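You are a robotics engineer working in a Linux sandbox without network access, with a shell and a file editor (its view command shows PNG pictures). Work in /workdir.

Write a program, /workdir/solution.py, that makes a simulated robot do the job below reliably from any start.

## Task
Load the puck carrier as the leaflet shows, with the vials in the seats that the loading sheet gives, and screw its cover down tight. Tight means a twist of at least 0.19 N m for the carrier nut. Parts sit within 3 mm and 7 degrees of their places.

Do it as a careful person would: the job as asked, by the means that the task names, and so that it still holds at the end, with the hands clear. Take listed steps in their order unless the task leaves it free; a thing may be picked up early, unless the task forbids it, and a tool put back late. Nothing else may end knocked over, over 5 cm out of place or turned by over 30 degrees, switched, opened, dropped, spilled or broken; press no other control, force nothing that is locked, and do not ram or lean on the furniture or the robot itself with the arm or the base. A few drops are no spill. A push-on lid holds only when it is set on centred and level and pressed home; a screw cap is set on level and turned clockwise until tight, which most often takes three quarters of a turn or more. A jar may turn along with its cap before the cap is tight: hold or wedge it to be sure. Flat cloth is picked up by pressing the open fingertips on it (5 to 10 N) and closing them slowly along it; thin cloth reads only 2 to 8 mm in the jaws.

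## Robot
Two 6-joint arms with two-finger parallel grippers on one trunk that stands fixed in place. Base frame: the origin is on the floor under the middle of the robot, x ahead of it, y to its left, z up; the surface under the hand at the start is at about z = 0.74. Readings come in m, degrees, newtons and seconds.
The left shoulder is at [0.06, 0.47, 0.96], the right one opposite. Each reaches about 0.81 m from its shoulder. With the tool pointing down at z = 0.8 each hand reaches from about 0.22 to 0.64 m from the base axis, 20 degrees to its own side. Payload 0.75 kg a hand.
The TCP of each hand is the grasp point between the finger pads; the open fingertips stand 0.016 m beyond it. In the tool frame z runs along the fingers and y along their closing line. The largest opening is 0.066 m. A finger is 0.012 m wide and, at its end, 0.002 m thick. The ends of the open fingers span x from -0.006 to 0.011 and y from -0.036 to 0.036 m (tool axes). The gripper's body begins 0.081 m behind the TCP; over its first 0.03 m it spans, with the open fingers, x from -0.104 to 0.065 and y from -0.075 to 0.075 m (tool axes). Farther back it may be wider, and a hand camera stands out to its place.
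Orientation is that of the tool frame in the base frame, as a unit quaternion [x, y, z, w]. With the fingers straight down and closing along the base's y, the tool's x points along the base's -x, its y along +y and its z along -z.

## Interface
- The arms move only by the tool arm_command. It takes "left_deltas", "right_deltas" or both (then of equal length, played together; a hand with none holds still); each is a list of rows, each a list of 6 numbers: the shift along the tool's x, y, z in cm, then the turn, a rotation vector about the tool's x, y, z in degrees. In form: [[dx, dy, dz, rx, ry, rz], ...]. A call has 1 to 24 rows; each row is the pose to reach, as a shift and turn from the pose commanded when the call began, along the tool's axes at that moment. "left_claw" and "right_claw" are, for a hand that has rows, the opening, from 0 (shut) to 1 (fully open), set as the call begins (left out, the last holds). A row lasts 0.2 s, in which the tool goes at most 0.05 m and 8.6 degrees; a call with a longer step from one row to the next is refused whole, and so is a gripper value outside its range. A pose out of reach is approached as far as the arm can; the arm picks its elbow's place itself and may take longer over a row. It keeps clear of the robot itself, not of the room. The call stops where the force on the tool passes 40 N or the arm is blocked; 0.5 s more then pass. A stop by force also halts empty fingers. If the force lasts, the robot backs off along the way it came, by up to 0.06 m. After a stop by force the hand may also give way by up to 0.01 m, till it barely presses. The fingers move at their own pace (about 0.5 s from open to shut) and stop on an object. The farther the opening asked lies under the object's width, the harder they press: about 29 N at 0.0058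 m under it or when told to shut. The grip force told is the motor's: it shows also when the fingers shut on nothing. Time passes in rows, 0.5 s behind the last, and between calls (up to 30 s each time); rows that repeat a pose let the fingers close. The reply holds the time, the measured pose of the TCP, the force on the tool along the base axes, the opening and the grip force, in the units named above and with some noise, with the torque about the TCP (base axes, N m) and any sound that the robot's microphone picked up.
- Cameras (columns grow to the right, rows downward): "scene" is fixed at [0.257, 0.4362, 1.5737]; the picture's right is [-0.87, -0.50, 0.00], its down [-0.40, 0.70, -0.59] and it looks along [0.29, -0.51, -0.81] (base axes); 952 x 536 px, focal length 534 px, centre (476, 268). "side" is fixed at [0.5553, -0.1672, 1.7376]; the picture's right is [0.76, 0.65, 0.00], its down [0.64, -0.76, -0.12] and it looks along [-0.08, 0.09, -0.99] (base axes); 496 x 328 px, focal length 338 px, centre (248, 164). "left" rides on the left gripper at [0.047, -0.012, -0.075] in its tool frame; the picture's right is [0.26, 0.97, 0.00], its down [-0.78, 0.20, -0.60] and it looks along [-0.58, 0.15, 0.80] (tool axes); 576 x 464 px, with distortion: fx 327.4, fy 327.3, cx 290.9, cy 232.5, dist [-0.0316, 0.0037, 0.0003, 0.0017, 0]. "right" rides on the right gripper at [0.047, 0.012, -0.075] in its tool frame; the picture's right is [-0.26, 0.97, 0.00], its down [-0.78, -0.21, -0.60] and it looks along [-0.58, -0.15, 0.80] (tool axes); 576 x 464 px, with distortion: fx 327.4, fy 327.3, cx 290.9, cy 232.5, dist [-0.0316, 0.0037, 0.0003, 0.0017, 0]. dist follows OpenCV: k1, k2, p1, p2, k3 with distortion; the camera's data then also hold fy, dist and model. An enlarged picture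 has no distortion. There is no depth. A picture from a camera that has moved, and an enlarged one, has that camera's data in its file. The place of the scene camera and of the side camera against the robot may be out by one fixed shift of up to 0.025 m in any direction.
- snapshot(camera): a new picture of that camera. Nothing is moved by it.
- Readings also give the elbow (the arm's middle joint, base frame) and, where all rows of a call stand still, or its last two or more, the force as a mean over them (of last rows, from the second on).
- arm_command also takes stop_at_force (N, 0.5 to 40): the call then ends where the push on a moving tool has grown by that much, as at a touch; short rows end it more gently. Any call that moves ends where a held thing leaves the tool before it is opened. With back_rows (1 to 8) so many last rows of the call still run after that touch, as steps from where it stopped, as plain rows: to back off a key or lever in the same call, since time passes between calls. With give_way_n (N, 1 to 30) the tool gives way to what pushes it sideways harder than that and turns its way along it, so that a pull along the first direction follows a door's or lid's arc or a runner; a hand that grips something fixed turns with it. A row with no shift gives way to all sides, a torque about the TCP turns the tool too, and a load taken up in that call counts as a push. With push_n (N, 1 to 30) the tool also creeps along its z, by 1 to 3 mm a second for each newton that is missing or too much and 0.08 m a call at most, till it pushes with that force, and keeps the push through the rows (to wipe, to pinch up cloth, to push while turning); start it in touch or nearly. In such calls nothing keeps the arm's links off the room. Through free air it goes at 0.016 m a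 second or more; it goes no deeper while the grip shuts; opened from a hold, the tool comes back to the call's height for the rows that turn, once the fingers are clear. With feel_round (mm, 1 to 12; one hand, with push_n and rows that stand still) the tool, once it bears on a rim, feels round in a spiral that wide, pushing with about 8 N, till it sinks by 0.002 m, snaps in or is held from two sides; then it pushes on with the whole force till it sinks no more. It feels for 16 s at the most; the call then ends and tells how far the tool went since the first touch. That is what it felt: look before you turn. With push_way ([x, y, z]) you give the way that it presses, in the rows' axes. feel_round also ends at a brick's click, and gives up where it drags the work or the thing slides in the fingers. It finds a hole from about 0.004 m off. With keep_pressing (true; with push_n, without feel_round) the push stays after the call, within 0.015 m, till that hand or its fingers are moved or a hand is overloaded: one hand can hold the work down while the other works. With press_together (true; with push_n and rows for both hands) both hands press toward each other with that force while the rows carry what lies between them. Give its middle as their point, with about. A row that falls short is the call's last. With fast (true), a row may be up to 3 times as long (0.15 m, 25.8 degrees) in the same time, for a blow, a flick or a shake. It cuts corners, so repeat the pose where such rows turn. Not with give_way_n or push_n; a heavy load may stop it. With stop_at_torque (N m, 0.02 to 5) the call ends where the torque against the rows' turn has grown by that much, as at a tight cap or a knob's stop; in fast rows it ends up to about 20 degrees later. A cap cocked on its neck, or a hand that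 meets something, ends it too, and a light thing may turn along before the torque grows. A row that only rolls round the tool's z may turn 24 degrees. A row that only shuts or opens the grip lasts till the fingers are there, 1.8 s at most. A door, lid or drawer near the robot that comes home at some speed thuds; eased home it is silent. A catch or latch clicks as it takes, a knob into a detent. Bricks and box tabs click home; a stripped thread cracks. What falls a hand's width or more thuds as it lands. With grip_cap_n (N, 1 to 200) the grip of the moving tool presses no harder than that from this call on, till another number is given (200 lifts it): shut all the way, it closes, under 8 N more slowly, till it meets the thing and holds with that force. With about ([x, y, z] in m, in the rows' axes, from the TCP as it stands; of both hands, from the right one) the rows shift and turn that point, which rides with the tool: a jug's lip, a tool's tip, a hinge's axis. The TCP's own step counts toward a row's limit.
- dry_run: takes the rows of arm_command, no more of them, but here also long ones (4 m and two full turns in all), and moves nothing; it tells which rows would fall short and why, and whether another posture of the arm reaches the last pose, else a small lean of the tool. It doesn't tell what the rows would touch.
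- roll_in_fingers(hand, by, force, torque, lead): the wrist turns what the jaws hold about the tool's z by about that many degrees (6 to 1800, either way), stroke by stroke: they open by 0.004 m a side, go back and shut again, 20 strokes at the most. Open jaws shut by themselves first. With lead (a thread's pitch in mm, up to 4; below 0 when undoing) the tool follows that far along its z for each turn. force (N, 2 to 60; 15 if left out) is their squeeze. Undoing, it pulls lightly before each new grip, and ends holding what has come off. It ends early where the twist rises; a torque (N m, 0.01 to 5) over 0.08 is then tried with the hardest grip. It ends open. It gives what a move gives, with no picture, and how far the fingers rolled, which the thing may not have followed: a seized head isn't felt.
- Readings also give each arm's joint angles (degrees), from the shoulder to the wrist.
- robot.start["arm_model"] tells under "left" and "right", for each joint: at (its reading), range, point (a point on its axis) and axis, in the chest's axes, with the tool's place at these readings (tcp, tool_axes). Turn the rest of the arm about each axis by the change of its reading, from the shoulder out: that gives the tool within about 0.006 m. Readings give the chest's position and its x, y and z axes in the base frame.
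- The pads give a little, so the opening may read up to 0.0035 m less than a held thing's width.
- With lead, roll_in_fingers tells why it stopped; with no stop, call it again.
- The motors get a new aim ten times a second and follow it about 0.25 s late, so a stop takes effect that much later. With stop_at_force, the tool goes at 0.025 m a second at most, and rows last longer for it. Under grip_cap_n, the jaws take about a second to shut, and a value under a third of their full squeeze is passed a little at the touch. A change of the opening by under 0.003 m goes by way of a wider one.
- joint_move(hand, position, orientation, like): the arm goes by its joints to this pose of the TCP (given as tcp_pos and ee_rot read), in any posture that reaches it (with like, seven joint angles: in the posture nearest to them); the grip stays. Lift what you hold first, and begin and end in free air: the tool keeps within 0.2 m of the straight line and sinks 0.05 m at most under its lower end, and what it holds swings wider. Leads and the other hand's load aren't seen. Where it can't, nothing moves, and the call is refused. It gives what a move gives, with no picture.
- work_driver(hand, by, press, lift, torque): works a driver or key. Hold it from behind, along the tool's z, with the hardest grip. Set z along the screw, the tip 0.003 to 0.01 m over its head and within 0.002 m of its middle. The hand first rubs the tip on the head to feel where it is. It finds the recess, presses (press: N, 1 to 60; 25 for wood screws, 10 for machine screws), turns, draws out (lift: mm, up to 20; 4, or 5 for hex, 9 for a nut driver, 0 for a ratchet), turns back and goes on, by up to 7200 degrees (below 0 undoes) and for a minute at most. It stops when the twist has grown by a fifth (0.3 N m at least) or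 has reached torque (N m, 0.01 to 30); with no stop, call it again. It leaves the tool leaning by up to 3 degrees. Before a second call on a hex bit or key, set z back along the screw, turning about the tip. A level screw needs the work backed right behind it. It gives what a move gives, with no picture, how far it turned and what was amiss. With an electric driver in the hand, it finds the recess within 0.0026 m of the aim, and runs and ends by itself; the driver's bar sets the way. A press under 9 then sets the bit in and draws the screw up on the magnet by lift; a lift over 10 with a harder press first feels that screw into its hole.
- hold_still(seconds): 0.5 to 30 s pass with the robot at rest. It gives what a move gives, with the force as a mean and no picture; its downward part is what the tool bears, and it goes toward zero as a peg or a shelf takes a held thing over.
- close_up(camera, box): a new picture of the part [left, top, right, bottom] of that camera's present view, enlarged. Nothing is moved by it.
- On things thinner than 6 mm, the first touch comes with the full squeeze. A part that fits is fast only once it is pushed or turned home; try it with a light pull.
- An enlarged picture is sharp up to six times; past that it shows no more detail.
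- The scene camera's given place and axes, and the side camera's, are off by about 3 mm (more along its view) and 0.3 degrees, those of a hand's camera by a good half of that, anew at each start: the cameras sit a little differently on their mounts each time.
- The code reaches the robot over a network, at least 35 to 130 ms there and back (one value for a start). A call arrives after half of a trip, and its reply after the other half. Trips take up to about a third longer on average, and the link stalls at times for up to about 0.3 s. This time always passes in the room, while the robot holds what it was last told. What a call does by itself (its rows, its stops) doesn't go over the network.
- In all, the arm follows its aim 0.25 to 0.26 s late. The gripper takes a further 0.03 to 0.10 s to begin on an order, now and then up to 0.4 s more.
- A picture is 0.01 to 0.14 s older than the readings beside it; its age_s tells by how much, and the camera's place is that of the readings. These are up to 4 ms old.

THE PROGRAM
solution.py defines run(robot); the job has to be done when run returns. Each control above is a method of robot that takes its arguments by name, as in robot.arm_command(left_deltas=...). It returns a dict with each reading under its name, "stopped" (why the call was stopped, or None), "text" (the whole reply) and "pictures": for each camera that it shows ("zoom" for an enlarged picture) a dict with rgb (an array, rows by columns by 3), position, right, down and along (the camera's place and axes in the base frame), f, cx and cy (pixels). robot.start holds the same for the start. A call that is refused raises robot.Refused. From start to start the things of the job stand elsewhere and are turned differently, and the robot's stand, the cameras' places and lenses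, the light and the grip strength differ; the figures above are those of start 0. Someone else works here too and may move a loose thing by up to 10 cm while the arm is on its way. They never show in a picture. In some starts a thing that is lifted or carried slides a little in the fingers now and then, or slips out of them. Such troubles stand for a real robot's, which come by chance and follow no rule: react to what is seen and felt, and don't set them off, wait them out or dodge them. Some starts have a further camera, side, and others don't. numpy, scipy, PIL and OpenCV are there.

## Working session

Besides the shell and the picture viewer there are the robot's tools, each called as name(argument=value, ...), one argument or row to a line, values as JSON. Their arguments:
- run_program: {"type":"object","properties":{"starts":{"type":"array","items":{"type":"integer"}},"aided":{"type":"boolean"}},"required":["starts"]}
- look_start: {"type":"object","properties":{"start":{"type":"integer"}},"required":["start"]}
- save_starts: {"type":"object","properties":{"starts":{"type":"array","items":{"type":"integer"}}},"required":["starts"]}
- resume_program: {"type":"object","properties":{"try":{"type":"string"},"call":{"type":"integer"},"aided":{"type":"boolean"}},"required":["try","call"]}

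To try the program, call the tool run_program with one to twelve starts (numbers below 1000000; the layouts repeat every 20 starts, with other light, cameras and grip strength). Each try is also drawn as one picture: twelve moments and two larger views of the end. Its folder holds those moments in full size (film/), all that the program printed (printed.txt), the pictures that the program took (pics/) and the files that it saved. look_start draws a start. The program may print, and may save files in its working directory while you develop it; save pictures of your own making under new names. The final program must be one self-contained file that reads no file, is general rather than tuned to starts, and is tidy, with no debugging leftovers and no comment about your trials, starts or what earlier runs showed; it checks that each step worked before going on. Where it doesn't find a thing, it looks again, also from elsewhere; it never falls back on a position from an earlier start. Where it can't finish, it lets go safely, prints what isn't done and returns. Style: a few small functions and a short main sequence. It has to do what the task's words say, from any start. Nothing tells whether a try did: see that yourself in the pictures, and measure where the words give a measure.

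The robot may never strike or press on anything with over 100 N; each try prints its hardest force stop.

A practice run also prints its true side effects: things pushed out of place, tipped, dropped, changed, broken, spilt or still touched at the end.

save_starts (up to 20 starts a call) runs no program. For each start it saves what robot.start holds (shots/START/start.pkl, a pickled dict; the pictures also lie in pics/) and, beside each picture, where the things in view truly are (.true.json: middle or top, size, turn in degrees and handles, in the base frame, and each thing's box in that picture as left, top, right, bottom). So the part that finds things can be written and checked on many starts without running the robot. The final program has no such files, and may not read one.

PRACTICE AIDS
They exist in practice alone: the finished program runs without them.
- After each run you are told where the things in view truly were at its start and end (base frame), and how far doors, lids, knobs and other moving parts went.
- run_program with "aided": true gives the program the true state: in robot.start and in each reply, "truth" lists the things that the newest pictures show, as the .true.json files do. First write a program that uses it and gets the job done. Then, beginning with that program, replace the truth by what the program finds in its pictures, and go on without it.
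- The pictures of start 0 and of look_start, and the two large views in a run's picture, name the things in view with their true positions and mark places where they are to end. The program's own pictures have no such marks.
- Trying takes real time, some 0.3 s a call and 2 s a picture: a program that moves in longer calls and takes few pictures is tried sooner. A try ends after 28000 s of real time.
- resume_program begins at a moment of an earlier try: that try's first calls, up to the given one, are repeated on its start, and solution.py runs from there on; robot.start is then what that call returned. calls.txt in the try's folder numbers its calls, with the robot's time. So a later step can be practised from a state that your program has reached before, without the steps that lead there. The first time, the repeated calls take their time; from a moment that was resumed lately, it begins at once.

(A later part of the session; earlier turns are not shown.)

```bash
cd /workdir && cat w/src/00* w/src/10* w/src/20* w/src/30*
```

```text
"""Load the puck carrier: pucks, vials, cover and nut, in the leaflet's order.

Lengths are in millimetres and angles in degrees. Each part is located by fitting its edges to a
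picture. The hand that works measures both the part it holds and that part's place with its own
camera, so the errors of its motor readings cancel.
"""
import itertools
from collections import Counter
from contextlib import suppress

import cv2
import numpy as np
from numpy.linalg import inv, norm
from scipy.spatial.transform import Rotation

# ---------------------------------------------------------------- poses

UP = np.array([0.0, 0.0, 1.0])


def turn(axis, degrees):
    return Rotation.from_euler(axis, degrees, degrees=True).as_matrix()


def pose(place=(0, 0, 0), axes=np.eye(3)):
    result = np.eye(4)
    result[:3, :3], result[:3, 3] = axes, place
    return result


def flat(x, y, z, yaw=0.0):
    return pose((x, y, z), turn("z", yaw))


def raised(frame, height):
    return pose(UP * height) @ frame


def apply(frame, points):
    return np.asarray(points, float) @ frame[:3, :3].T + frame[:3, 3]


def unit(vectors):
    return vectors / (norm(vectors, axis=-1, keepdims=True) + 1e-12)


def wrap(degrees):
    return (degrees + 180) % 360 - 180


def yaw_of(frame):
    return np.degrees(np.arctan2(frame[1, 0], frame[0, 0]))


def tilt_of(frame):
    return np.degrees(np.arccos(np.clip(frame[2, 2], -1, 1)))


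def nudge(step):
    """The pose for a shift and a rotation vector in degrees."""
    return pose(step[:3], cv2.Rodrigues(np.radians(np.asarray(step[3:], float)))[0])


def step_of(frame):
    return np.r_[frame[:3, 3], Rotation.from_matrix(frame[:3, :3]).as_rotvec(degrees=True)]


# ---------------------------------------------------------------- the parts' shapes

TABLE = 740.0
WELL_X, PIN_X = 45.0, 75.5
WELL_FLOOR, DECK, POST_TOP, PIN_TOP, STUD_TOP = 10.0, 16.0, 58.0, 70.0, 76.3
PUCK_TOP, SEAT_FLOOR = 22.0, 6.0
VIAL_TOP, COVER_TOP, NUT_TOP, BOARD_TOP = 40.0, 8.0, 16.0, 12.0
SEATS = [apply(flat(0, 0, 0, 36 + 72 * k), (21, 0, 0))[:2] for k in range(5)]
WELLS = {"orange": flat(-WELL_X, 0, WELL_FLOOR, 180), "teal": flat(WELL_X, 0, WELL_FLOOR)}
DIAGRAMS = [flat(45, -63.5, BOARD_TOP), flat(-45, -63.5, BOARD_TOP, 180)]
SLOTS = [flat(x, y, 3) for y in (35, 85) for x in range(-76, 77, 38)]


def line(start, end, count, facing=UP):
    """Edge samples: each row holds a point, the edge's direction and the side it is seen from."""
    start, end = np.array(start, float), np.array(end, float)
    points = start + (end - start) * (np.arange(count)[:, None] + 0.5) / count
    return np.c_[points, np.tile(np.r_[unit(end - start), facing], (count, 1))]


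def arc(centre, radius, count, first=0, last=360, side=0):
    """A level arc that is seen from above or, with side 1 or -1, from its outside or inside."""
    angles = np.radians(first + (last - first) * (np.arange(count) + 0.5) / count)
    out = np.c_[np.cos(angles), np.sin(angles), np.zeros(count)]
    return np.c_[out * radius + centre, np.cross(UP, out), out * side + UP * (not side)]


def rectangle(half_x, half_y, z, corner, side=0):
    """The straight stretches of a rectangle with round corners."""
    edges = []
    for yaw, (out, half) in zip((0, 90, 180, 270), [(half_x, half_y), (half_y, half_x)] * 2):
        stretch = line((out, corner - half, z), (out, half - corner, z), int(half / 2), (side, 0, not side))
        edges.append(carried(flat(0, 0, 0, yaw), stretch))
    return np.vstack(edges)


def carried(frame, edges):
    return np.c_[apply(frame, edges[:, :3]), edges[:, 3:6] @ frame[:3, :3].T, edges[:, 6:] @ frame[:3, :3].T]


class Thing:
    """A rigid part, with its origin in the middle of its foot.

    Rods and bulk are upright cylinders (x, y, radius, bottom, top) that hide what lies behind
    them; the flanks of rods also count as edges. Spots are points of known colour. Face is the
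    height of most edges, faint the contrast at which an edge counts half, and width what the
    fingers span on it.
    """

    def __init__(self, name, edges, face, rods=(), bulk=(), spots=(), faint=0.08, width=None):
        self.name, self.edges, self.face, self.faint, self.width = name, np.vstack(edges), face, faint, width
        self.rods, self.bulk, self.spots = list(rods), list(bulk), list(spots)
        self.radius = norm(self.edges[:, :2], axis=1).max()
        self.round = np.allclose((self.edges[:, :2] * self.edges[:, 3:5]).sum(1), 0)
        self.fading = 0.25  # the share of its spots that may fail to show their colour
        self.twins = []  # other things that it could be taken for
        self.depot = None  # where it can be set down
        self.parent, self.local, self.children = None, np.eye(4), []

    @property
    def pose(self):
        return self.parent.pose @ self.local if self.parent else self.local

    @pose.setter
    def pose(self, frame):
        self.local = inv(self.parent.pose) @ frame if self.parent else frame

    def attach(self, parent, local=None):
        """Make it ride on another thing or a hand, or stand by itself if parent is None."""
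        frame = self.pose
        if self.parent:
            self.parent.children.remove(self)
        if parent:
            parent.children.append(self)
        self.parent = parent
        self.pose = frame if local is None else parent.pose @ local

    def root(self):
        return self.parent.root() if isinstance(self.parent, Thing) else self

    def family(self):
        return [self] + [member for child in self.children for member in child.family()]


def make_carrier():
    edges = [rectangle(92, 44, DECK, 6), arc((0, 0, POST_TOP), 7, 20), arc((0, 0, STUD_TOP), 1.9, 10)]
    rods = [(0, 0, 7, DECK, POST_TOP), (0, 0, 3, POST_TOP, STUD_TOP - 1)]
    spots = []
    for colour, well in WELLS.items():
        x, pin = well[0, 3], np.sign(well[0, 3]) * PIN_X
        edges += [arc((x, 0, DECK), 35, 60), arc((pin, 0, PIN_TOP), 1.3, 8),
                  line((x - 20, -37.2, 16.7), (x + 20, -37.2, 16.7), 14),
                  line((x - 20, -44, 2.5), (x + 20, -44, 2.5), 14, (0, -1, 0))]
        for end in (x - 20, x + 20):
            edges += [line((end, -37.2, 16.7), (end, -44, 16.7), 3),
                      line((end, -44, 4), (end, -44, DECK), 4, (0, -1, 0))]
        rods.append((pin, 0, 2.5, DECK, PIN_TOP - 1))
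        spots += [((x + along, -41, 16.7), colour) for along in (-14, -7, 0, 7, 14)]
    return Thing("carrier", edges, DECK, rods, spots=spots, width=14)


def make_puck(colour):
    edges = [arc((*seat, PUCK_TOP), 6.25, 24) for seat in SEATS]
    for z, side in ((PUCK_TOP, 0), (0.5, 1)):
        edges += [arc((0, 0, z), 33.3, (last - first) // 4, first, last, side)
                  for first, last in ((6, 59), (121, 239), (301, 354))]
        edges += [line((-16, s * 28.85, z), (16, s * 28.85, z), 14, (0, s * side, not side)) for s in (1, -1)]
    edges += [line((27.2, y, PUCK_TOP), (33, y, PUCK_TOP), 5) for y in (3.3, -3.3)]
    edges.append(line((27.2, -3.3, PUCK_TOP), (27.2, 3.3, PUCK_TOP), 5))
    spots = [((*(-seat * scale), PUCK_TOP), colour) for seat in SEATS for scale in (0.4, 1.1)]
    bulk = [(0, 0, 28.4, 1, PUCK_TOP)] + [(x, y, 19, 1, PUCK_TOP) for x in (-10, 9) for y in (-9, 9)]
    return Thing(f"{colour} puck", edges, PUCK_TOP, bulk=bulk, spots=spots, width=58)


def make_vial(colour):
    edges = [arc((0, 0, VIAL_TOP - 0.3), 5.8, 24, side=-1), arc((0, 0, 23), 6, 24, side=1),
             arc((0, 0, 0.5), 5.4, 24, side=1)]
    spots = [((x, y, VIAL_TOP), colour) for x, y in ((2, 0), (-1, 2), (-1, -2))]
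    rods = [(0, 0, 5.7, 1, 22), (0, 0, 6, 23, 39)]
    return Thing(f"{colour} vial", edges, VIAL_TOP - 8, rods, spots=spots, width=12)


def make_lying(vial):
    """A level frame that carries a vial on its side, with the cap at the origin and the foot along x.

    Its own edges lie just inside the vial and serve only for the rough search.
    """
    edges = [line((-7, y, 6), (31, y, 6), 24) for y in (-5.4, 5.4)]
    edges += [line((x, -5, 6), (x, 5, 6), 8) for x in (-6.9, 8.9, 30.9)]
    spots = [((x, 0, 12.2), colour) for x in (-4, 0, 4) for _, colour in vial.spots]
    lying = Thing(f"fallen {vial.name}", edges, 6, spots=spots, width=vial.width)
    lying.pose, lying.twins, lying.depot = flat(*vial.pose[:2, 3], TABLE + BOARD_TOP), vial.twins, vial.depot
    vial.attach(lying, pose((vial.face, 0, 6), turn("y", -90)))
    return lying


def make_board():
    edges = [rectangle(105, 110, BOARD_TOP, 12), carried(flat(0, -57.5, 0), rectangle(95, 42.5, BOARD_TOP, 0))]
    edges += [arc((*slot[:2, 3], BOARD_TOP), 6.5, 16) for slot in SLOTS]
    for diagram in DIAGRAMS:
        edges += [arc(diagram[:3, 3], radius, 32) for radius in (30.5, 33.5)]
        edges += [arc(apply(diagram, (*seat, 0)), 8, 16) for seat in SEATS]
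    return Thing("vial board", edges, BOARD_TOP, bulk=[(*slot[:2, 3], 20, 0, BOARD_TOP) for slot in SLOTS])


def make_cover():
    edges = [rectangle(87, 28, COVER_TOP, 6), rectangle(87, 28, 0, 6, side=1)]
    for x, radius in ((-PIN_X, 3.3), (0, 4), (PIN_X, 3.3)):
        edges += [arc((x, 0, z), radius, 16) for z in (0, COVER_TOP)]
    return Thing("cover", edges, COVER_TOP, faint=0.03, width=56)


def make_nut():
    edges = [arc((0, 0, NUT_TOP - 0.2), 11.8, 48), arc((0, 0, NUT_TOP), 3.7, 24),
             arc((0, 0, 6.5), 12.2, 40, side=1)]
    return Thing("nut", edges, NUT_TOP, [(0, 0, 12.2, 6.5, NUT_TOP - 1)], faint=0.05, width=25)


def make_fingers(opening):
    corners = [((8.4, 2.9, 15), (14.6, 15.5, -15)), ((8.4, -0.1, 15), (-1, -0.1, 15)),
               ((-1, -0.1, 15), (-18.7, 4.7, -35)), ((2.3, 1.9, -2.5), (-9.4, 5, -35))]
    edges = [line(*[(x, side * (y + opening / 2), z) for x, y, z in ends], 24, -UP)
             for ends in corners for side in (1, -1)]
    return Thing("fingers", edges, 0, faint=0.2)


def finger_gap(points, opening):
    """About how far points, given in the tool's frame, lie outside the fingers."""
    x, out, back = points[..., 0], np.abs(points[..., 1]) - opening / 2, 15.5 - points[..., 2]
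    wedge = np.max([-back, back - 85, x - 7.6 - 0.24 * back, -1 - 0.35 * back - x], axis=0)
    knuckle = np.hypot(x - 16, back - 68) - 13
    across = np.maximum(0.1 * back - out, out - np.minimum(1.8 + 0.43 * back, 28))
    return np.maximum(np.minimum(wedge, knuckle), across)


# ---------------------------------------------------------------- seeing

HUES = {"red": 28, "orange": 56, "yellow": 82, "green": 150, "teal": 205, "blue": 245, "purple": 298}
FOUND, SURE = 0.33, 0.53  # ratings of a fit: the least that counts, and one that leaves no doubt


class Picture:
    """A camera's picture as log brightness and two log colour ratios, and the camera's pose.

    Hands are those that may be in the picture; the first of them carries the camera. Blockers are
    things that may hide others.
    """

    def __init__(self, data, hands=()):
        self.hands, self.blockers = hands, [load for hand in hands for load in hand.children]
        self.pose = hands[0].pose @ hands[0].mount if hands else camera_pose(data)
        self.focal = np.array([data["f"], data.get("fy", data["f"])])
        self.centre = np.array([data["cx"], data["cy"]]) - 0.5
        self.distortion = data.get("dist", np.zeros(5))
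        self.size = np.array(data["rgb"].shape[1::-1])
        logs = np.log(cv2.GaussianBlur(data["rgb"].astype("f4"), (0, 0), 0.9) + 20)
        self.tone = logs @ np.array([[1 / 3, 1, 0.5], [1 / 3, -1, 0.5], [1 / 3, 0, -1]], "f4")
        tints = self.tone[::4, ::4, 1:].reshape(-1, 2)
        self.tone[..., 1:] -= np.median(np.r_[tints[norm(tints, axis=1) < 0.35], [[0, 0]]], axis=0)

    def pixels(self, frame, points):
        """Where points, given in a frame, appear."""
        ahead = apply(inv(self.pose) @ frame, points)
        x, y = np.moveaxis(ahead[..., :2] / np.maximum(ahead[..., 2:], 1), -1, 0)
        k1, k2, p1, p2, _ = self.distortion
        r = np.minimum(x * x + y * y, 3)
        gain = 1 + k1 * r + k2 * r * r + 2 * p1 * y + 2 * p2 * x
        return np.stack([x * gain + p2 * r, y * gain + p1 * r], axis=-1) * self.focal + self.centre

    def sample(self, pixels):
        grid = pixels.astype("f4").reshape(len(pixels), -1, 2)
        tones = cv2.remap(self.tone, grid, None, cv2.INTER_LINEAR, borderMode=cv2.BORDER_REPLICATE)
        return tones.reshape(*pixels.shape[:-1], 3)

    def holds(self, pixels):
        return ((pixels > 3) & (pixels < self.size - 4)).all(axis=-1)

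    def scale(self, frame):
        """Pixels to the millimetre at a place."""
        return self.focal[0] / norm(frame[:3, 3] - self.pose[:3, 3])

    def box(self, frame, radius):
        """The part of the picture that shows a radius round a place."""
        half = self.size / 2 * np.clip(2 * radius * self.scale(frame) / self.size[1], 1 / 6, 0.95)
        middle = np.clip(self.pixels(frame, np.zeros(3)), half, self.size - half)
        return np.r_[middle - half, middle + half].round().astype(int).tolist()


def camera_pose(data):
    axes = Rotation.from_matrix(np.c_[data["right"], data["down"], data["along"]]).as_matrix()
    return pose(np.array(data["position"]) * 1000, axes)


def tint_of(colour):
    return turn("z", HUES[colour])[:2, 0] if colour in HUES else np.zeros(2)


def colour_of(tone):
    """The name of a tone's colour; a bright tone without one has None."""
    if norm(tone[1:]) > 0.25:
        return max(HUES, key=lambda colour: tint_of(colour) @ tone[1:])
    return "black" if tone[0] < np.log(110) else None


def behind_rods(points, eye, rods):
    hidden, rays = np.zeros(len(points), bool), eye - points
    for x, y, radius, bottom, top in rods:
        enter, leave = np.sort((np.array([[bottom], [top]]) - points[:, 2]) / (rays[:, 2] + 1e-9), axis=0).clip(0, 1)
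        offset = points[:, :2] - (x, y)
        nearest = np.clip(-(offset * rays[:, :2]).sum(1) / (rays[:, :2] ** 2 + 1e-9).sum(1), enter, leave)
        hidden |= (leave > enter + 1e-4) & (norm(offset + nearest[:, None] * rays[:, :2], axis=1) < radius - 0.1)
    return hidden


def behind_fingers(points, eye, opening):
    """Which points the fingers hide from an eye; all are given in the tool's frame."""
    rays = points - eye
    depths = np.minimum(norm(eye) + np.arange(-75, 35, 2.5), norm(rays, axis=1)[:, None] - 2)
    return finger_gap(eye + depths[..., None] * unit(rays)[:, None], opening).min(axis=1) < 0.8


def in_sight(picture, thing, points):
    """Which points of a thing are hidden neither by other things nor by fingers."""
    free = picture.holds(picture.pixels(thing.pose, points))
    for other in {*thing.root().family(), *picture.blockers}:
        into = inv(other.pose)
        free &= ~behind_rods(apply(into @ thing.pose, points), (into @ picture.pose)[:3, 3], other.rods + other.bulk)
    for hand in picture.hands:
        into = hand.mount @ inv(picture.pose) if hand is picture.hands[0] else inv(hand.pose)
        free &= ~behind_fingers(apply(into @ thing.pose, points), (into @ picture.pose)[:3, 3], hand.opening)
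    return free


def outline(picture, thing, alone=False):
    """The edge samples of a thing, and of what it carries, that the picture should show."""
    edges = []
    for member in [thing] if alone else thing.family():
        eye = (inv(member.pose) @ picture.pose)[:3, 3]
        own = [member.edges[(unit(eye - member.edges[:, :3]) * member.edges[:, 6:]).sum(1) > 0.05]]
        for x, y, radius, bottom, top in member.rods:
            bearing = np.arctan2(eye[1] - y, eye[0] - x)
            aside = np.arccos(min(radius / np.hypot(eye[0] - x, eye[1] - y), 1))
            for angle in (bearing + aside, bearing - aside):
                foot = x + radius * np.cos(angle), y + radius * np.sin(angle)
                own.append(line((*foot, bottom), (*foot, top), int((top - bottom) / 2.5)))
        edges.append(carried(inv(thing.pose) @ member.pose, np.vstack(own)))
    edges = np.vstack(edges)
    return edges[in_sight(picture, thing, edges[:, :3])]


def spots_of(thing):
    """The spots of a thing and of what it carries: their points and their tints."""
    rows = [np.r_[apply(inv(thing.pose) @ member.pose, point), tint_of(colour)]
            for member in thing.family() for point, colour in member.spots if colour in HUES]
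    return np.hsplit(np.reshape(rows, (-1, 5)), [3])


def colours_agree(picture, thing):
    """The share of a thing's spots in sight that have their colour."""
    points, tints = spots_of(thing)
    seen = in_sight(picture, thing, points)
    if seen.sum() < 3:
        return 1.0
    tones = picture.sample(picture.pixels(thing.pose, points[seen]))[:, 1:]
    return np.mean((tones * tints[seen]).sum(1) > np.maximum(0.1, 0.85 * norm(tones, axis=1)))


def nearest_edges(picture, pixels, normals, window, faint):
    """For each sample, how far along its normal the picture has an edge, and how good that is."""
    steps = np.arange(-np.ceil(2.5 * window) - 1, np.ceil(2.5 * window) + 1.01, 0.5)
    across = pixels[:, None] + steps[:, None] * normals[:, None]
    strips = [picture.sample(across + k * normals[:, None, ::-1] * (1, -1)) for k in (-1.5, 0, 1.5)]
    mean = sum(strips) / 3
    contrast = norm(mean[:, 4:] - mean[:, :-4], axis=2)
    askew = norm(strips[0] - strips[2], axis=2)[:, 3:-3] / 1.5
    before, here, after, steps = contrast[:, :-2], contrast[:, 1:-1], contrast[:, 2:], steps[3:-3]
    merit = (here > before) * (here >= after) * np.exp(-0.5 * (steps / window) ** 2)
    merit = merit * here / (here + faint) * np.maximum(1 - (askew / (here + 1e-6)) ** 2, 0)
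    best = np.arange(len(pixels)), merit.argmax(axis=1)
    bend = np.minimum(before[best] - 2 * here[best] + after[best], -1e-6)
    return steps[best[1]] + np.clip(0.25 * (before[best] - after[best]) / bend, -0.25, 0.25), merit[best]


def edge_pull(picture, frame, edges, slack, faint):
    """The normal equations that move edge samples onto the picture's edges, and their merits."""
    points, window = edges[:, :3], slack * max(picture.scale(frame), 2.5)
    pixels = picture.pixels(frame, points)
    normals = unit(picture.pixels(frame, points + 0.1 * edges[:, 3:6]) - pixels)[:, ::-1] * (1, -1)
    misses, merits = nearest_edges(picture, pixels, normals, window, faint)
    slopes = np.array([((picture.pixels(frame @ nudge(step / 100), points) - pixels) * normals).sum(1) * 100
                       for step in np.eye(6)])
    weighted = slopes * merits / (window + 0.5) ** 2
    return weighted @ slopes.T, weighted @ misses, merits.sum(), len(merits)


def fit(pictures, thing, spread, slack=1.6, alone=False):
    """Move a thing onto the pictures' edges, which lie within about slack of it, and rate the fit.

    Spread tells how unsure its pose is: three shifts and three turns, in its own axes.
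    """
    guess, firmness = thing.pose, np.diag(1 / np.square(spread))
    enough = 0.4 * min(len(thing.edges), 300)
    for slacks in (np.geomspace(slack, 0.45, 9), (0.8, 0.45, 0.45)):
        views = [(picture, outline(picture, thing, alone)) for picture in pictures]
        if sum(len(edges) for _, edges in views) < enough / 2:
            return 0.0
        for near in slacks:
            pulls = [edge_pull(picture, thing.pose, edges, near, thing.faint) for picture, edges in views if len(edges)]
            stiffness, pull, merit, count = map(sum, zip(*pulls))
            pull = pull - firmness @ step_of(inv(guess) @ thing.pose)
            thing.pose = thing.pose @ nudge(np.linalg.solve(stiffness + firmness, pull))
    if any(norm((raised(thing.pose, thing.face) - raised(twin.pose, twin.face))[:3, 3]) < 15 for twin in thing.twins):
        return 0.0
    return merit / max(count, enough) * min(colours_agree(pictures[0], thing) + thing.fading, 1)


def plan_view(picture, plane, cell, half, faint):
    """The picture laid onto a level plane: edge directions (angles doubled) and tints per cell."""
    ticks = (np.arange(4 * half + 2) - 2 * half - 0.5) * cell / 2
    pixels = picture.pixels(plane, np.dstack([*np.meshgrid(ticks, ticks), np.zeros((len(ticks),) * 2)]))
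    tones = cv2.GaussianBlur(picture.sample(pixels), (0, 0), 0.8)
    dy, dx = np.gradient(tones, axis=(0, 1))
    slope = np.sqrt((dx * dx + dy * dy).sum(2, keepdims=True))
    directions = np.dstack([(dx * dx - dy * dy).sum(2), 2 * (dx * dy).sum(2)]) / (slope * (slope + faint / 2) + 1e-9)
    tints = tones[..., 1:] / np.maximum(norm(tones[..., 1:], axis=2, keepdims=True), 0.5)
    field = (np.dstack([directions, tints]) * picture.holds(pixels)[..., None]).astype("f4")
    return cv2.resize(cv2.GaussianBlur(field, (0, 0), 1), None, fx=0.5, fy=0.5, interpolation=cv2.INTER_AREA)


def likely_poses(picture, thing, guess, reach, swing):
    """Rated poses of a standing thing within reach of a guess and turned by up to swing."""
    thing.pose = guess
    edges = outline(picture, thing) if swing < 180 else thing.edges[thing.edges[:, 8] > 0]
    points, tints = spots_of(thing)
    plane = flat(*raised(guess, thing.face)[:3, 3])
    eye = picture.pose[:3, 3] - plane[:3, 3]
    cell = max(thing.radius / 60, 1.5 / picture.scale(plane), 0.8)
    half, cells = int(1.3 * thing.radius / cell) + 8, int(reach / cell)
    field = plan_view(picture, plane, cell, half + cells, thing.faint)

    def cast(frame, places):
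        rays = apply(inv(plane) @ frame, places) - eye
        return (eye[:2] - rays[:, :2] * eye[2] / np.minimum(rays[:, 2:], -1)) / cell + half

    rated = []
    for yaw in np.linspace(-swing, swing, 2 * int(np.radians(swing) * thing.radius / cell / 1.5 + 0.5) + 1):
        frame = guess @ flat(0, 0, 0, yaw)
        places = cast(frame, np.r_[edges[:, :3], points])
        x, y = unit(cast(frame, edges[:, :3] + 0.1 * edges[:, 3:6]) - places[:len(edges)]).T
        values = np.r_[np.c_[y * y - x * x, -2 * x * y, 0 * x, 0 * x], np.c_[0 * tints, 3 * tints]]
        stencil = np.zeros((2 * half + 3, 2 * half + 3, 4), "f4")
        np.add.at(stencil, tuple(np.clip(places + 1.5, 0, 2 * half + 2).astype(int).T[::-1]), values)
        votes = cv2.matchTemplate(field, stencil[1:-1, 1:-1], cv2.TM_CCORR)
        for _ in range(3):
            _, vote, _, peak = cv2.minMaxLoc(votes)
            rated.append((vote, flat(*(np.array(peak) - cells) * cell, 0) @ frame))
            cv2.circle(votes, peak, 4, -1e6, -1)
    return rated


def best_fit(picture, thing, rated, count, spread):
    """The rating and pose of the best fit from so many of the best rated poses that differ."""
    starts = []
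    for _, frame in sorted(rated, key=lambda entry: -entry[0]):
        if len(starts) < count and all(norm(step_of(inv(frame) @ other)) > 5 for other in starts):
            starts.append(frame)
    results = []
    for frame in starts:
        thing.pose = frame
        results.append((fit([picture], thing, spread), thing.pose))
    return max(results, key=lambda result: result[0])


def locate(picture, thing, reach, swing, spread):
    """Search the picture round a thing's last pose; give the best rating and its pose.

    Unless the find is sure, it also allows for a hand's camera being higher or steeper than read.
    """
    guess, count = thing.pose, 8 if swing == 180 else 3
    rated = [(np.inf, guess)] + likely_poses(picture, thing, guess, reach, swing)
    results = [best_fit(picture, thing, rated, count, spread)]
    if picture.hands and results[0][0] < SURE:
        eye, across = pose(picture.pose[:3, 3]), unit(np.cross(guess[:3, 3] - picture.pose[:3, 3], UP))
        errors = [pose(UP * min(reach, 20) * share) for share in (-0.4, -0.2, 0.2, 0.4)]
        errors += [eye @ nudge(np.r_[0, 0, 0, across * pitch]) @ inv(eye) for pitch in (-3, 3) if reach > 30]
        for error in errors:
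            rated = likely_poses(picture, thing, error @ guess, reach, swing)
            results.append(best_fit(picture, thing, rated, count // 3 + 1, spread))
    results.append(best_fit(picture, thing, results, 1, spread))
    thing.pose = guess
    return max(results, key=lambda result: result[0])
```

```bash
cd /workdir && cat w/src/40* w/src/50*
```

```text
# ---------------------------------------------------------------- the arms

SHOULDERS = {"left": np.array([60.0, 470.0, 960.0]), "right": np.array([60.0, -470.0, 960.0])}
UPPER_ARM, FOREARM, WRIST_TO_TCP = np.array([59.55, 0.0, 300.0]), 300.0, 200.0
LOWEST_ELBOW = turn("y", 70) @ UPPER_ARM
PLAY = np.array([0.3, 0.72, 0.41, 0.11, 0.13, 0.18])  # about how far friction lets each joint trail its aim
PINCH = np.array([1.5, 0.0, 10.0])  # where the pads bear, in the tool's frame
WIDE_OPEN = 66.0
TRAVEL_HEIGHT = TABLE + 145


class Trouble(Exception):
    """A step did not work."""


def tool_at(shoulder, joints):
    upper = turn("ZY", joints[:2])
    lower = upper @ turn("Y", joints[2])
    tool = lower @ turn("ZYZ", joints[3:])
    return pose(shoulder + upper @ UPPER_ARM + lower[:, 2] * FOREARM + tool[:, 2] * WRIST_TO_TCP, tool)


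def joint_rates(shoulder, joints):
    """How the tool shifts and turns, in its own axes, for each degree of each joint."""
    back = inv(tool_at(shoulder, joints))
    return np.array([step_of(back @ tool_at(shoulder, joints + step / 100)) * 100 for step in np.eye(6)]).T


def grasp(point, heading, lean):
    """The tool's pose that pinches a point from above, the fingers leaning towards the heading."""
    return pose(point, turn("ZY", (heading, 180 - lean))) @ pose(-PINCH)


def backed(tool, distance):
    """The tool drawn back so that its camera keeps the pinched point in view."""
    return tool @ pose((distance / 3, 0, -distance))


class Hand:
    """An arm with its gripper and camera. Its pose is the reading, set right by what it has seen."""

    def __init__(self, robot, side):
        self.robot, self.side, self.shoulder = robot, side, SHOULDERS[side]
        self.other, self.children = None, []
        self.skew = np.eye(4)  # the true tool against the read one, before the wrist's roll
        self.play, self.trail = PLAY, np.zeros(6)  # trail is where each joint's aim lies within its play
        self.note(robot.start)
        self.mount = inv(self.read) @ camera_pose(robot.start["pictures"][side])

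    def note(self, reply):
        axes = Rotation.from_quat(reply[f"{self.side}_ee_rot"]).as_matrix()
        self.read = pose(np.array(reply[f"{self.side}_tcp_pos"]) * 1000, axes)
        self.opening = reply[f"{self.side}_gripper_width"] * 1000
        self.force = norm(reply[f"{self.side}_wrist_force"])
        signs = (-1, 1, 1, -1, 1, -1) if self.side == "left" else 1
        self.joints = np.delete(reply[f"{self.side}_joint angles"], 2) * signs
        return reply

    @property
    def pose(self):
        roll = nudge((0, 0, 0, 0, 0, self.joints[5]))
        return self.read @ roll.T @ self.skew @ roll

    def as_read(self, tool):
        """What the motors would read with the tool at a pose."""
        roll = flat(0, 0, 0, self.joints[5] + self.swing(self.pose) - self.swing(tool))
        return tool @ roll.T @ inv(self.skew) @ roll

    def level(self, seen):
        """Learn the tool's skew from a thing that was seen tilted but stands level; give its pose."""
        righting = Rotation.align_vectors([UP], [seen[:3, 2]])[0].as_matrix()
        before, roll = self.pose, flat(0, 0, 0, self.joints[5])
        self.skew = roll @ inv(self.read) @ pose(before[:3, 3], righting @ before[:3, :3]) @ roll.T
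        return self.pose @ inv(before) @ seen

    def bearing(self, frame):
        x, y, _ = frame[:3, 3] - self.shoulder
        return np.degrees(np.arctan2(y, x))

    def swing(self, tool):
        """How far a pose of the tool is turned from the arm's own direction."""
        return wrap(yaw_of(tool) + 180 - self.bearing(tool))

    def spare_reach(self, tool):
        x, y, z = apply(self.as_read(tool), -UP * WRIST_TO_TCP) - self.shoulder
        return FOREARM - 12 - norm((np.hypot(x, y), 0, z) - LOWEST_ELBOW)

    def within_reach(self, tool):
        inward = turn("z", self.bearing(tool @ pose(-UP * WRIST_TO_TCP)))[:, 0]
        return pose(inward * 1.2 * min(self.spare_reach(tool), 0)) @ tool

    def spans(self, thing):
        return -3.5 < self.opening - thing.width < 1.5

    def picture(self, around=None, radius=None):
        """A picture of the whole view, or an enlarged one of a radius round a frame."""
        if around is None:
            return Picture(self.robot.snapshot(camera=self.side)["pictures"][self.side], (self, self.other))
        whole = Picture(self.robot.start["pictures"][self.side], (self,))
        reply = self.robot.close_up(camera=self.side, box=whole.box(around, radius))
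        return Picture(reply["pictures"]["zoom"], (self, self.other))

    def send(self, steps, **options):
        """Play steps, each a shift and a turn from the present aim, in the tool's axes."""
        begun = np.eye(4)
        for first in range(0, len(steps), 24):
            frames = [nudge(step) for step in steps[first:first + 24]]
            rows = [(step_of(inv(begun) @ frame) / (10, 10, 10, 1, 1, 1)).tolist() for frame in frames]
            reply = self.note(self.robot.arm_command(**{f"{self.side}_deltas": rows}, **options))
            if reply["stopped"] and "stop_at_torque" not in options:
                raise Trouble(f"the {self.side} arm was stopped: {reply['stopped']}")
            begun = frames[-1]
        return reply

    def grip(self, opening):
        self.send([np.zeros(6)], **{f"{self.side}_claw": float(min(opening / WIDE_OPEN, 1))})

    def move(self, *goals, pace=25):
        """Go through poses of the tool on straight lines, at so many millimetres a row."""
        frames = [np.eye(4)]
        for goal in goals:
            leg = step_of(inv(frames[-1]) @ inv(self.read) @ self.as_read(goal))
            count = int(max(norm(leg[:3]) / pace, norm(leg[3:]) / 6)) + 1
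            frames += [frames[-1] @ nudge(leg * (k + 1) / count) for k in range(count)]
        rates = joint_rates(self.shoulder, self.joints)
        trail = np.clip(self.trail + 3 * np.linalg.solve(rates, leg), -self.play, self.play)
        frames[-1] = frames[-1] @ nudge(rates @ (trail - self.trail))
        self.trail = trail
        self.send([step_of(frame) for frame in frames[1:]])

    def travel(self, goal):
        """Go to a pose, over the tops of all parts unless it is close by; the other hand makes way."""
        if norm(goal[:2, 3] - self.other.pose[:2, 3]) < 130:
            self.other.park()
        for _ in range(2):
            ends = (self.pose, goal) if norm(goal[:2, 3] - self.pose[:2, 3]) > 15 else ()
            tops = [raised(end, max(TRAVEL_HEIGHT - end[2, 3], 0)) for end in ends]
            if abs(self.swing(goal) - self.swing(self.pose)) > 130:
                halfway = flat(*(self.pose + goal)[:2, 3] / 2, TRAVEL_HEIGHT)
                tops.insert(1, grasp(halfway[:3, 3], self.bearing(halfway), 10))
            self.move(*map(self.within_reach, tops), goal)
            for _ in range(2):
                if norm(goal[:3, 3] - self.pose[:3, 3]) < 30:
                    return
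                self.send(np.zeros((5, 6)))
        raise Trouble(f"the {self.side} arm does not get where it is sent")

    def park(self):
        place = flat(280, 0.55 * self.shoulder[1], TRAVEL_HEIGHT + 40)
        if norm(place[:3, 3] - self.pose[:3, 3]) > 40:
            self.travel(grasp(place[:3, 3], self.bearing(place), 15))

    def steer(self, point, target, pace=6):
        """Take a point of the tool straight to a target by shifts alone, making up for joint play.

        Turns are carried out in coarse lumps, so they would spoil fine moves. Gives the way left.
        """
        rates = joint_rates(self.shoulder, self.joints)
        per_shift = inv(rates)[:, :3]
        at_point = rates[:3] + np.cross(np.radians(rates[3:].T), point).T
        way = (target - apply(self.pose, point)) @ self.read[:3, :3]
        count = int(norm(way) / pace) + 1
        shift, gone, steps, before = np.zeros(3), np.zeros(6), [], self.read
        for k in range(count):
            shift = shift + way / count
            for _ in range(300):
                aims = self.trail + per_shift @ shift
                reached = np.clip(gone, aims - self.play, aims + self.play)
                shift = shift + 0.3 * (way * (k + 1) / count - at_point @ reached)
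            gone = reached
            steps.append(np.r_[shift, 0, 0, 0])
        self.send(steps)
        self.learn_play(aims, gone, np.linalg.solve(rates, step_of(inv(before) @ self.read)))
        return target - apply(self.pose, point)

    def learn_play(self, aims, expected, moved):
        """Update play and trail from how far the joints went; one that reverses crosses all its play."""
        crossed = (np.sign(expected) * self.trail < -0.7 * self.play) & (abs(expected) < 1) & (self.force < 7)
        excess = np.clip(np.sign(expected) * (moved - expected), -0.15, 0.4)
        self.play = np.clip(self.play - 0.15 * crossed * excess, 0.6 * PLAY, 1.15 * PLAY)
        self.trail = np.clip(np.where(abs(moved) > 0.25, 10 * moved, aims - moved), -self.play, self.play)

    def settle(self, point, target, within):
        """Steer until the point is within a distance of the upright line through the target."""
        for _ in range(8):
            way = target - apply(self.pose, point)
            if norm(way[:2]) < within and abs(way[2]) < max(within, 1.5):
                return
            left = self.steer(point, target - UP * way[2] * (0 < way[2] < 1.5))
            if self.force > 11 and norm(left) > min(5, 0.7 * norm(way)):
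                return self.relax(left)

    def relax(self, left):
        """Take back the part of a way that the hand could not go, so that it stops pressing."""
        back = np.r_[-left @ self.read[:3, :3], 0, 0, 0]
        self.send(np.linspace(0, back, int(norm(left) / 15) + 2)[1:])

    def roll(self, degrees, pace, sink=0.0, **options):
        """Roll the wrist, clockwise as seen from above, at so many degrees a row."""
        steps = np.linspace(0, (0, 0, sink, 0, 0, degrees), int(abs(degrees) / pace) + 2)
        return self.send(steps[1:], **options)

    def push(self, point, target, pace=3):
        """Steer towards a target that the point may not get to, then take the strain off the arm."""
        left = self.steer(point, target, pace)
        if norm(left) > 2:
            self.relax(left)


# ---------------------------------------------------------------- finding things

FAR_END = 680  # the hands reach no farther ahead; what shows beyond is a drawing on the leaflet
LEDGES = (6, 24, 42, 62)  # heights over the table near which a fallen thing may come to rest


def survey(robot, thing, reach):
    """Search round a thing's last place with the fixed cameras, for a hand to have a closer look."""
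    best, found = 0.8 * FOUND, thing.pose
    for camera in sorted({"scene", "side"} & set(robot.start["pictures"])):
        whole = Picture(robot.start["pictures"][camera])
        reply = robot.close_up(camera=camera, box=whole.box(thing.pose, reach + thing.radius))
        rating, seen = locate(Picture(reply["pictures"]["zoom"]), thing, reach, 180, (20, 20, 8, 0.3, 0.3, 10))
        if rating > best and seen[0, 3] < FAR_END:
            best, found = rating, flat(*seen[:2, 3], thing.pose[2, 3], yaw_of(seen))
        if best > FOUND + 0.12:
            break
    thing.pose = found


def calibrate(hand):
    """Find how the hand's camera sits on its mount from the open fingers in its picture."""
    fingers = make_fingers(hand.opening)
    for turned in (0, 25, -25):
        hand.move(hand.pose @ flat(0, 0, 0, turned))
        picture = hand.picture()
        picture.hands, results = (), []
        for x, y in itertools.product((-2, 2), repeat=2):
            fingers.pose = hand.pose @ flat(x, y, 0)
            results.append((fit([picture], fingers, (4, 4, 3, 0.15, 0.15, 0.15), slack=3), fingers.pose))
        rating, seen = max(results, key=lambda result: result[0])
        if rating > FOUND:
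            hand.mount = inv(seen) @ picture.pose
            return
    raise Trouble(f"the {hand.side} camera does not show its fingers")


def recognise(picture, thing, reach, swing, heights=()):
    """The pose in which a standing thing shows in a hand's picture, or None."""
    guess, tilt, results = thing.pose, thing.radius / 50, [(FOUND, None)]
    for z in TABLE + np.array(heights) if heights else [guess[2, 3]]:
        thing.pose = raised(guess, z - guess[2, 3])
        results.append(locate(picture, thing, reach, swing, (15, 15, 10, tilt, tilt, 10 if swing else 0.1)))
    thing.pose = guess
    return max(results, key=lambda result: result[0])[1]


def look(hand, thing, reach=20, swing=6, heights=()):
    """Update a standing thing's pose from where the hand is; give the picture, or None if unseen."""
    picture = hand.picture()
    seen = recognise(picture, thing, reach, swing, heights)
    if seen is None:
        return None
    thing.pose = hand.level(seen)
    picture.pose = hand.pose @ hand.mount
    return picture


def viewpoint(hand, frame, distance, lean, aside=0):
    views = [backed(grasp(frame[:3, 3], hand.bearing(frame) + aside, more), distance) for more in range(lean, 60, 3)]
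    return next((view for view in views if hand.spare_reach(view) > 10), views[-1])


def find(hand, thing, heights=()):
    """Look for a standing thing from well above it, from other sides and with the fixed cameras."""
    for aside, reach in ((0, 130), (25, 130), (-25, 400), (0, 0)):
        hand.travel(viewpoint(hand, raised(thing.pose, thing.face), 100 + 0.5 * thing.radius, 5, aside))
        picture = look(hand, thing, 40, 12) or look(hand, thing, 120, 180, heights)
        if picture:
            return picture
        if reach:
            hand.park()
            hand.other.park()
            survey(hand.robot, thing, reach)
    raise Trouble(f"the {thing.name} is not to be seen")


def approach(hand, thing, hover, known=False):
    """Bring the hand to hover(), a pose by a standing thing, and see the thing from there."""
    for attempt in range(3):
        if attempt or not known:
            find(hand, thing)
        for _ in range(3):
            hand.travel(hover())
            picture = look(hand, thing)
            if not picture:
                break
            if norm(step_of(inv(hand.pose) @ hover())) < 8:
                return picture
    raise Trouble(f"the hand does not get to the {thing.name}")


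def read_colours(hand, thing, points):
    """The colours round some points of a thing, each seen alike from two viewpoints."""
    votes = [Counter() for _ in points]
    for distance, aside in ((190, 0), (225, 0), (210, -20), (210, 20), (170, 0)):
        picture = approach(hand, thing, lambda: viewpoint(hand, thing.pose, distance, 0, aside), any(votes))
        for point, vote in zip(points, votes):
            ring = arc(point, 2, 8)[:, :3]
            if in_sight(picture, thing, ring).all():
                vote[colour_of(np.median(picture.sample(picture.pixels(thing.pose, ring)), axis=0))] += 1
        if all(max(vote.values(), default=0) >= 2 for vote in votes):
            return [max(vote, key=vote.get) for vote in votes]
    raise Trouble(f"the colours on the {thing.name} cannot be made out")


def read_board(hand, board):
    """Note the vials that stand on the board, and give the sheet's (puck, seat, colour) entries."""
    caps = [apply(slot, (0, 0, VIAL_TOP - 3)) for slot in SLOTS]
    dots = [apply(diagram, (*seat, 0)) for diagram in DIAGRAMS for seat in SEATS]
    rings = [apply(diagram, (32, 0, 0)) for diagram in DIAGRAMS]
    colours = iter(read_colours(hand, board, caps + dots + rings))
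    caps, dots, rings = [[next(colours) for _ in points] for points in (caps, dots, rings)]
    if set(rings) != set(WELLS) or any(dots.count(colour) > caps.count(colour) for colour in dots if colour):
        raise Trouble("the sheet does not read as a load of these pucks and vials")
    for slot, colour in zip(SLOTS, caps):
        if colour:
            make_vial(colour).attach(board, slot)
    for vial in board.children:
        vial.twins = [other for other in board.children if other is not vial]
        vial.depot = board.pose @ flat(0, -50, BOARD_TOP, 180)
    return [(*place, colour) for place, colour in zip(itertools.product(rings, SEATS), dots) if colour]
```

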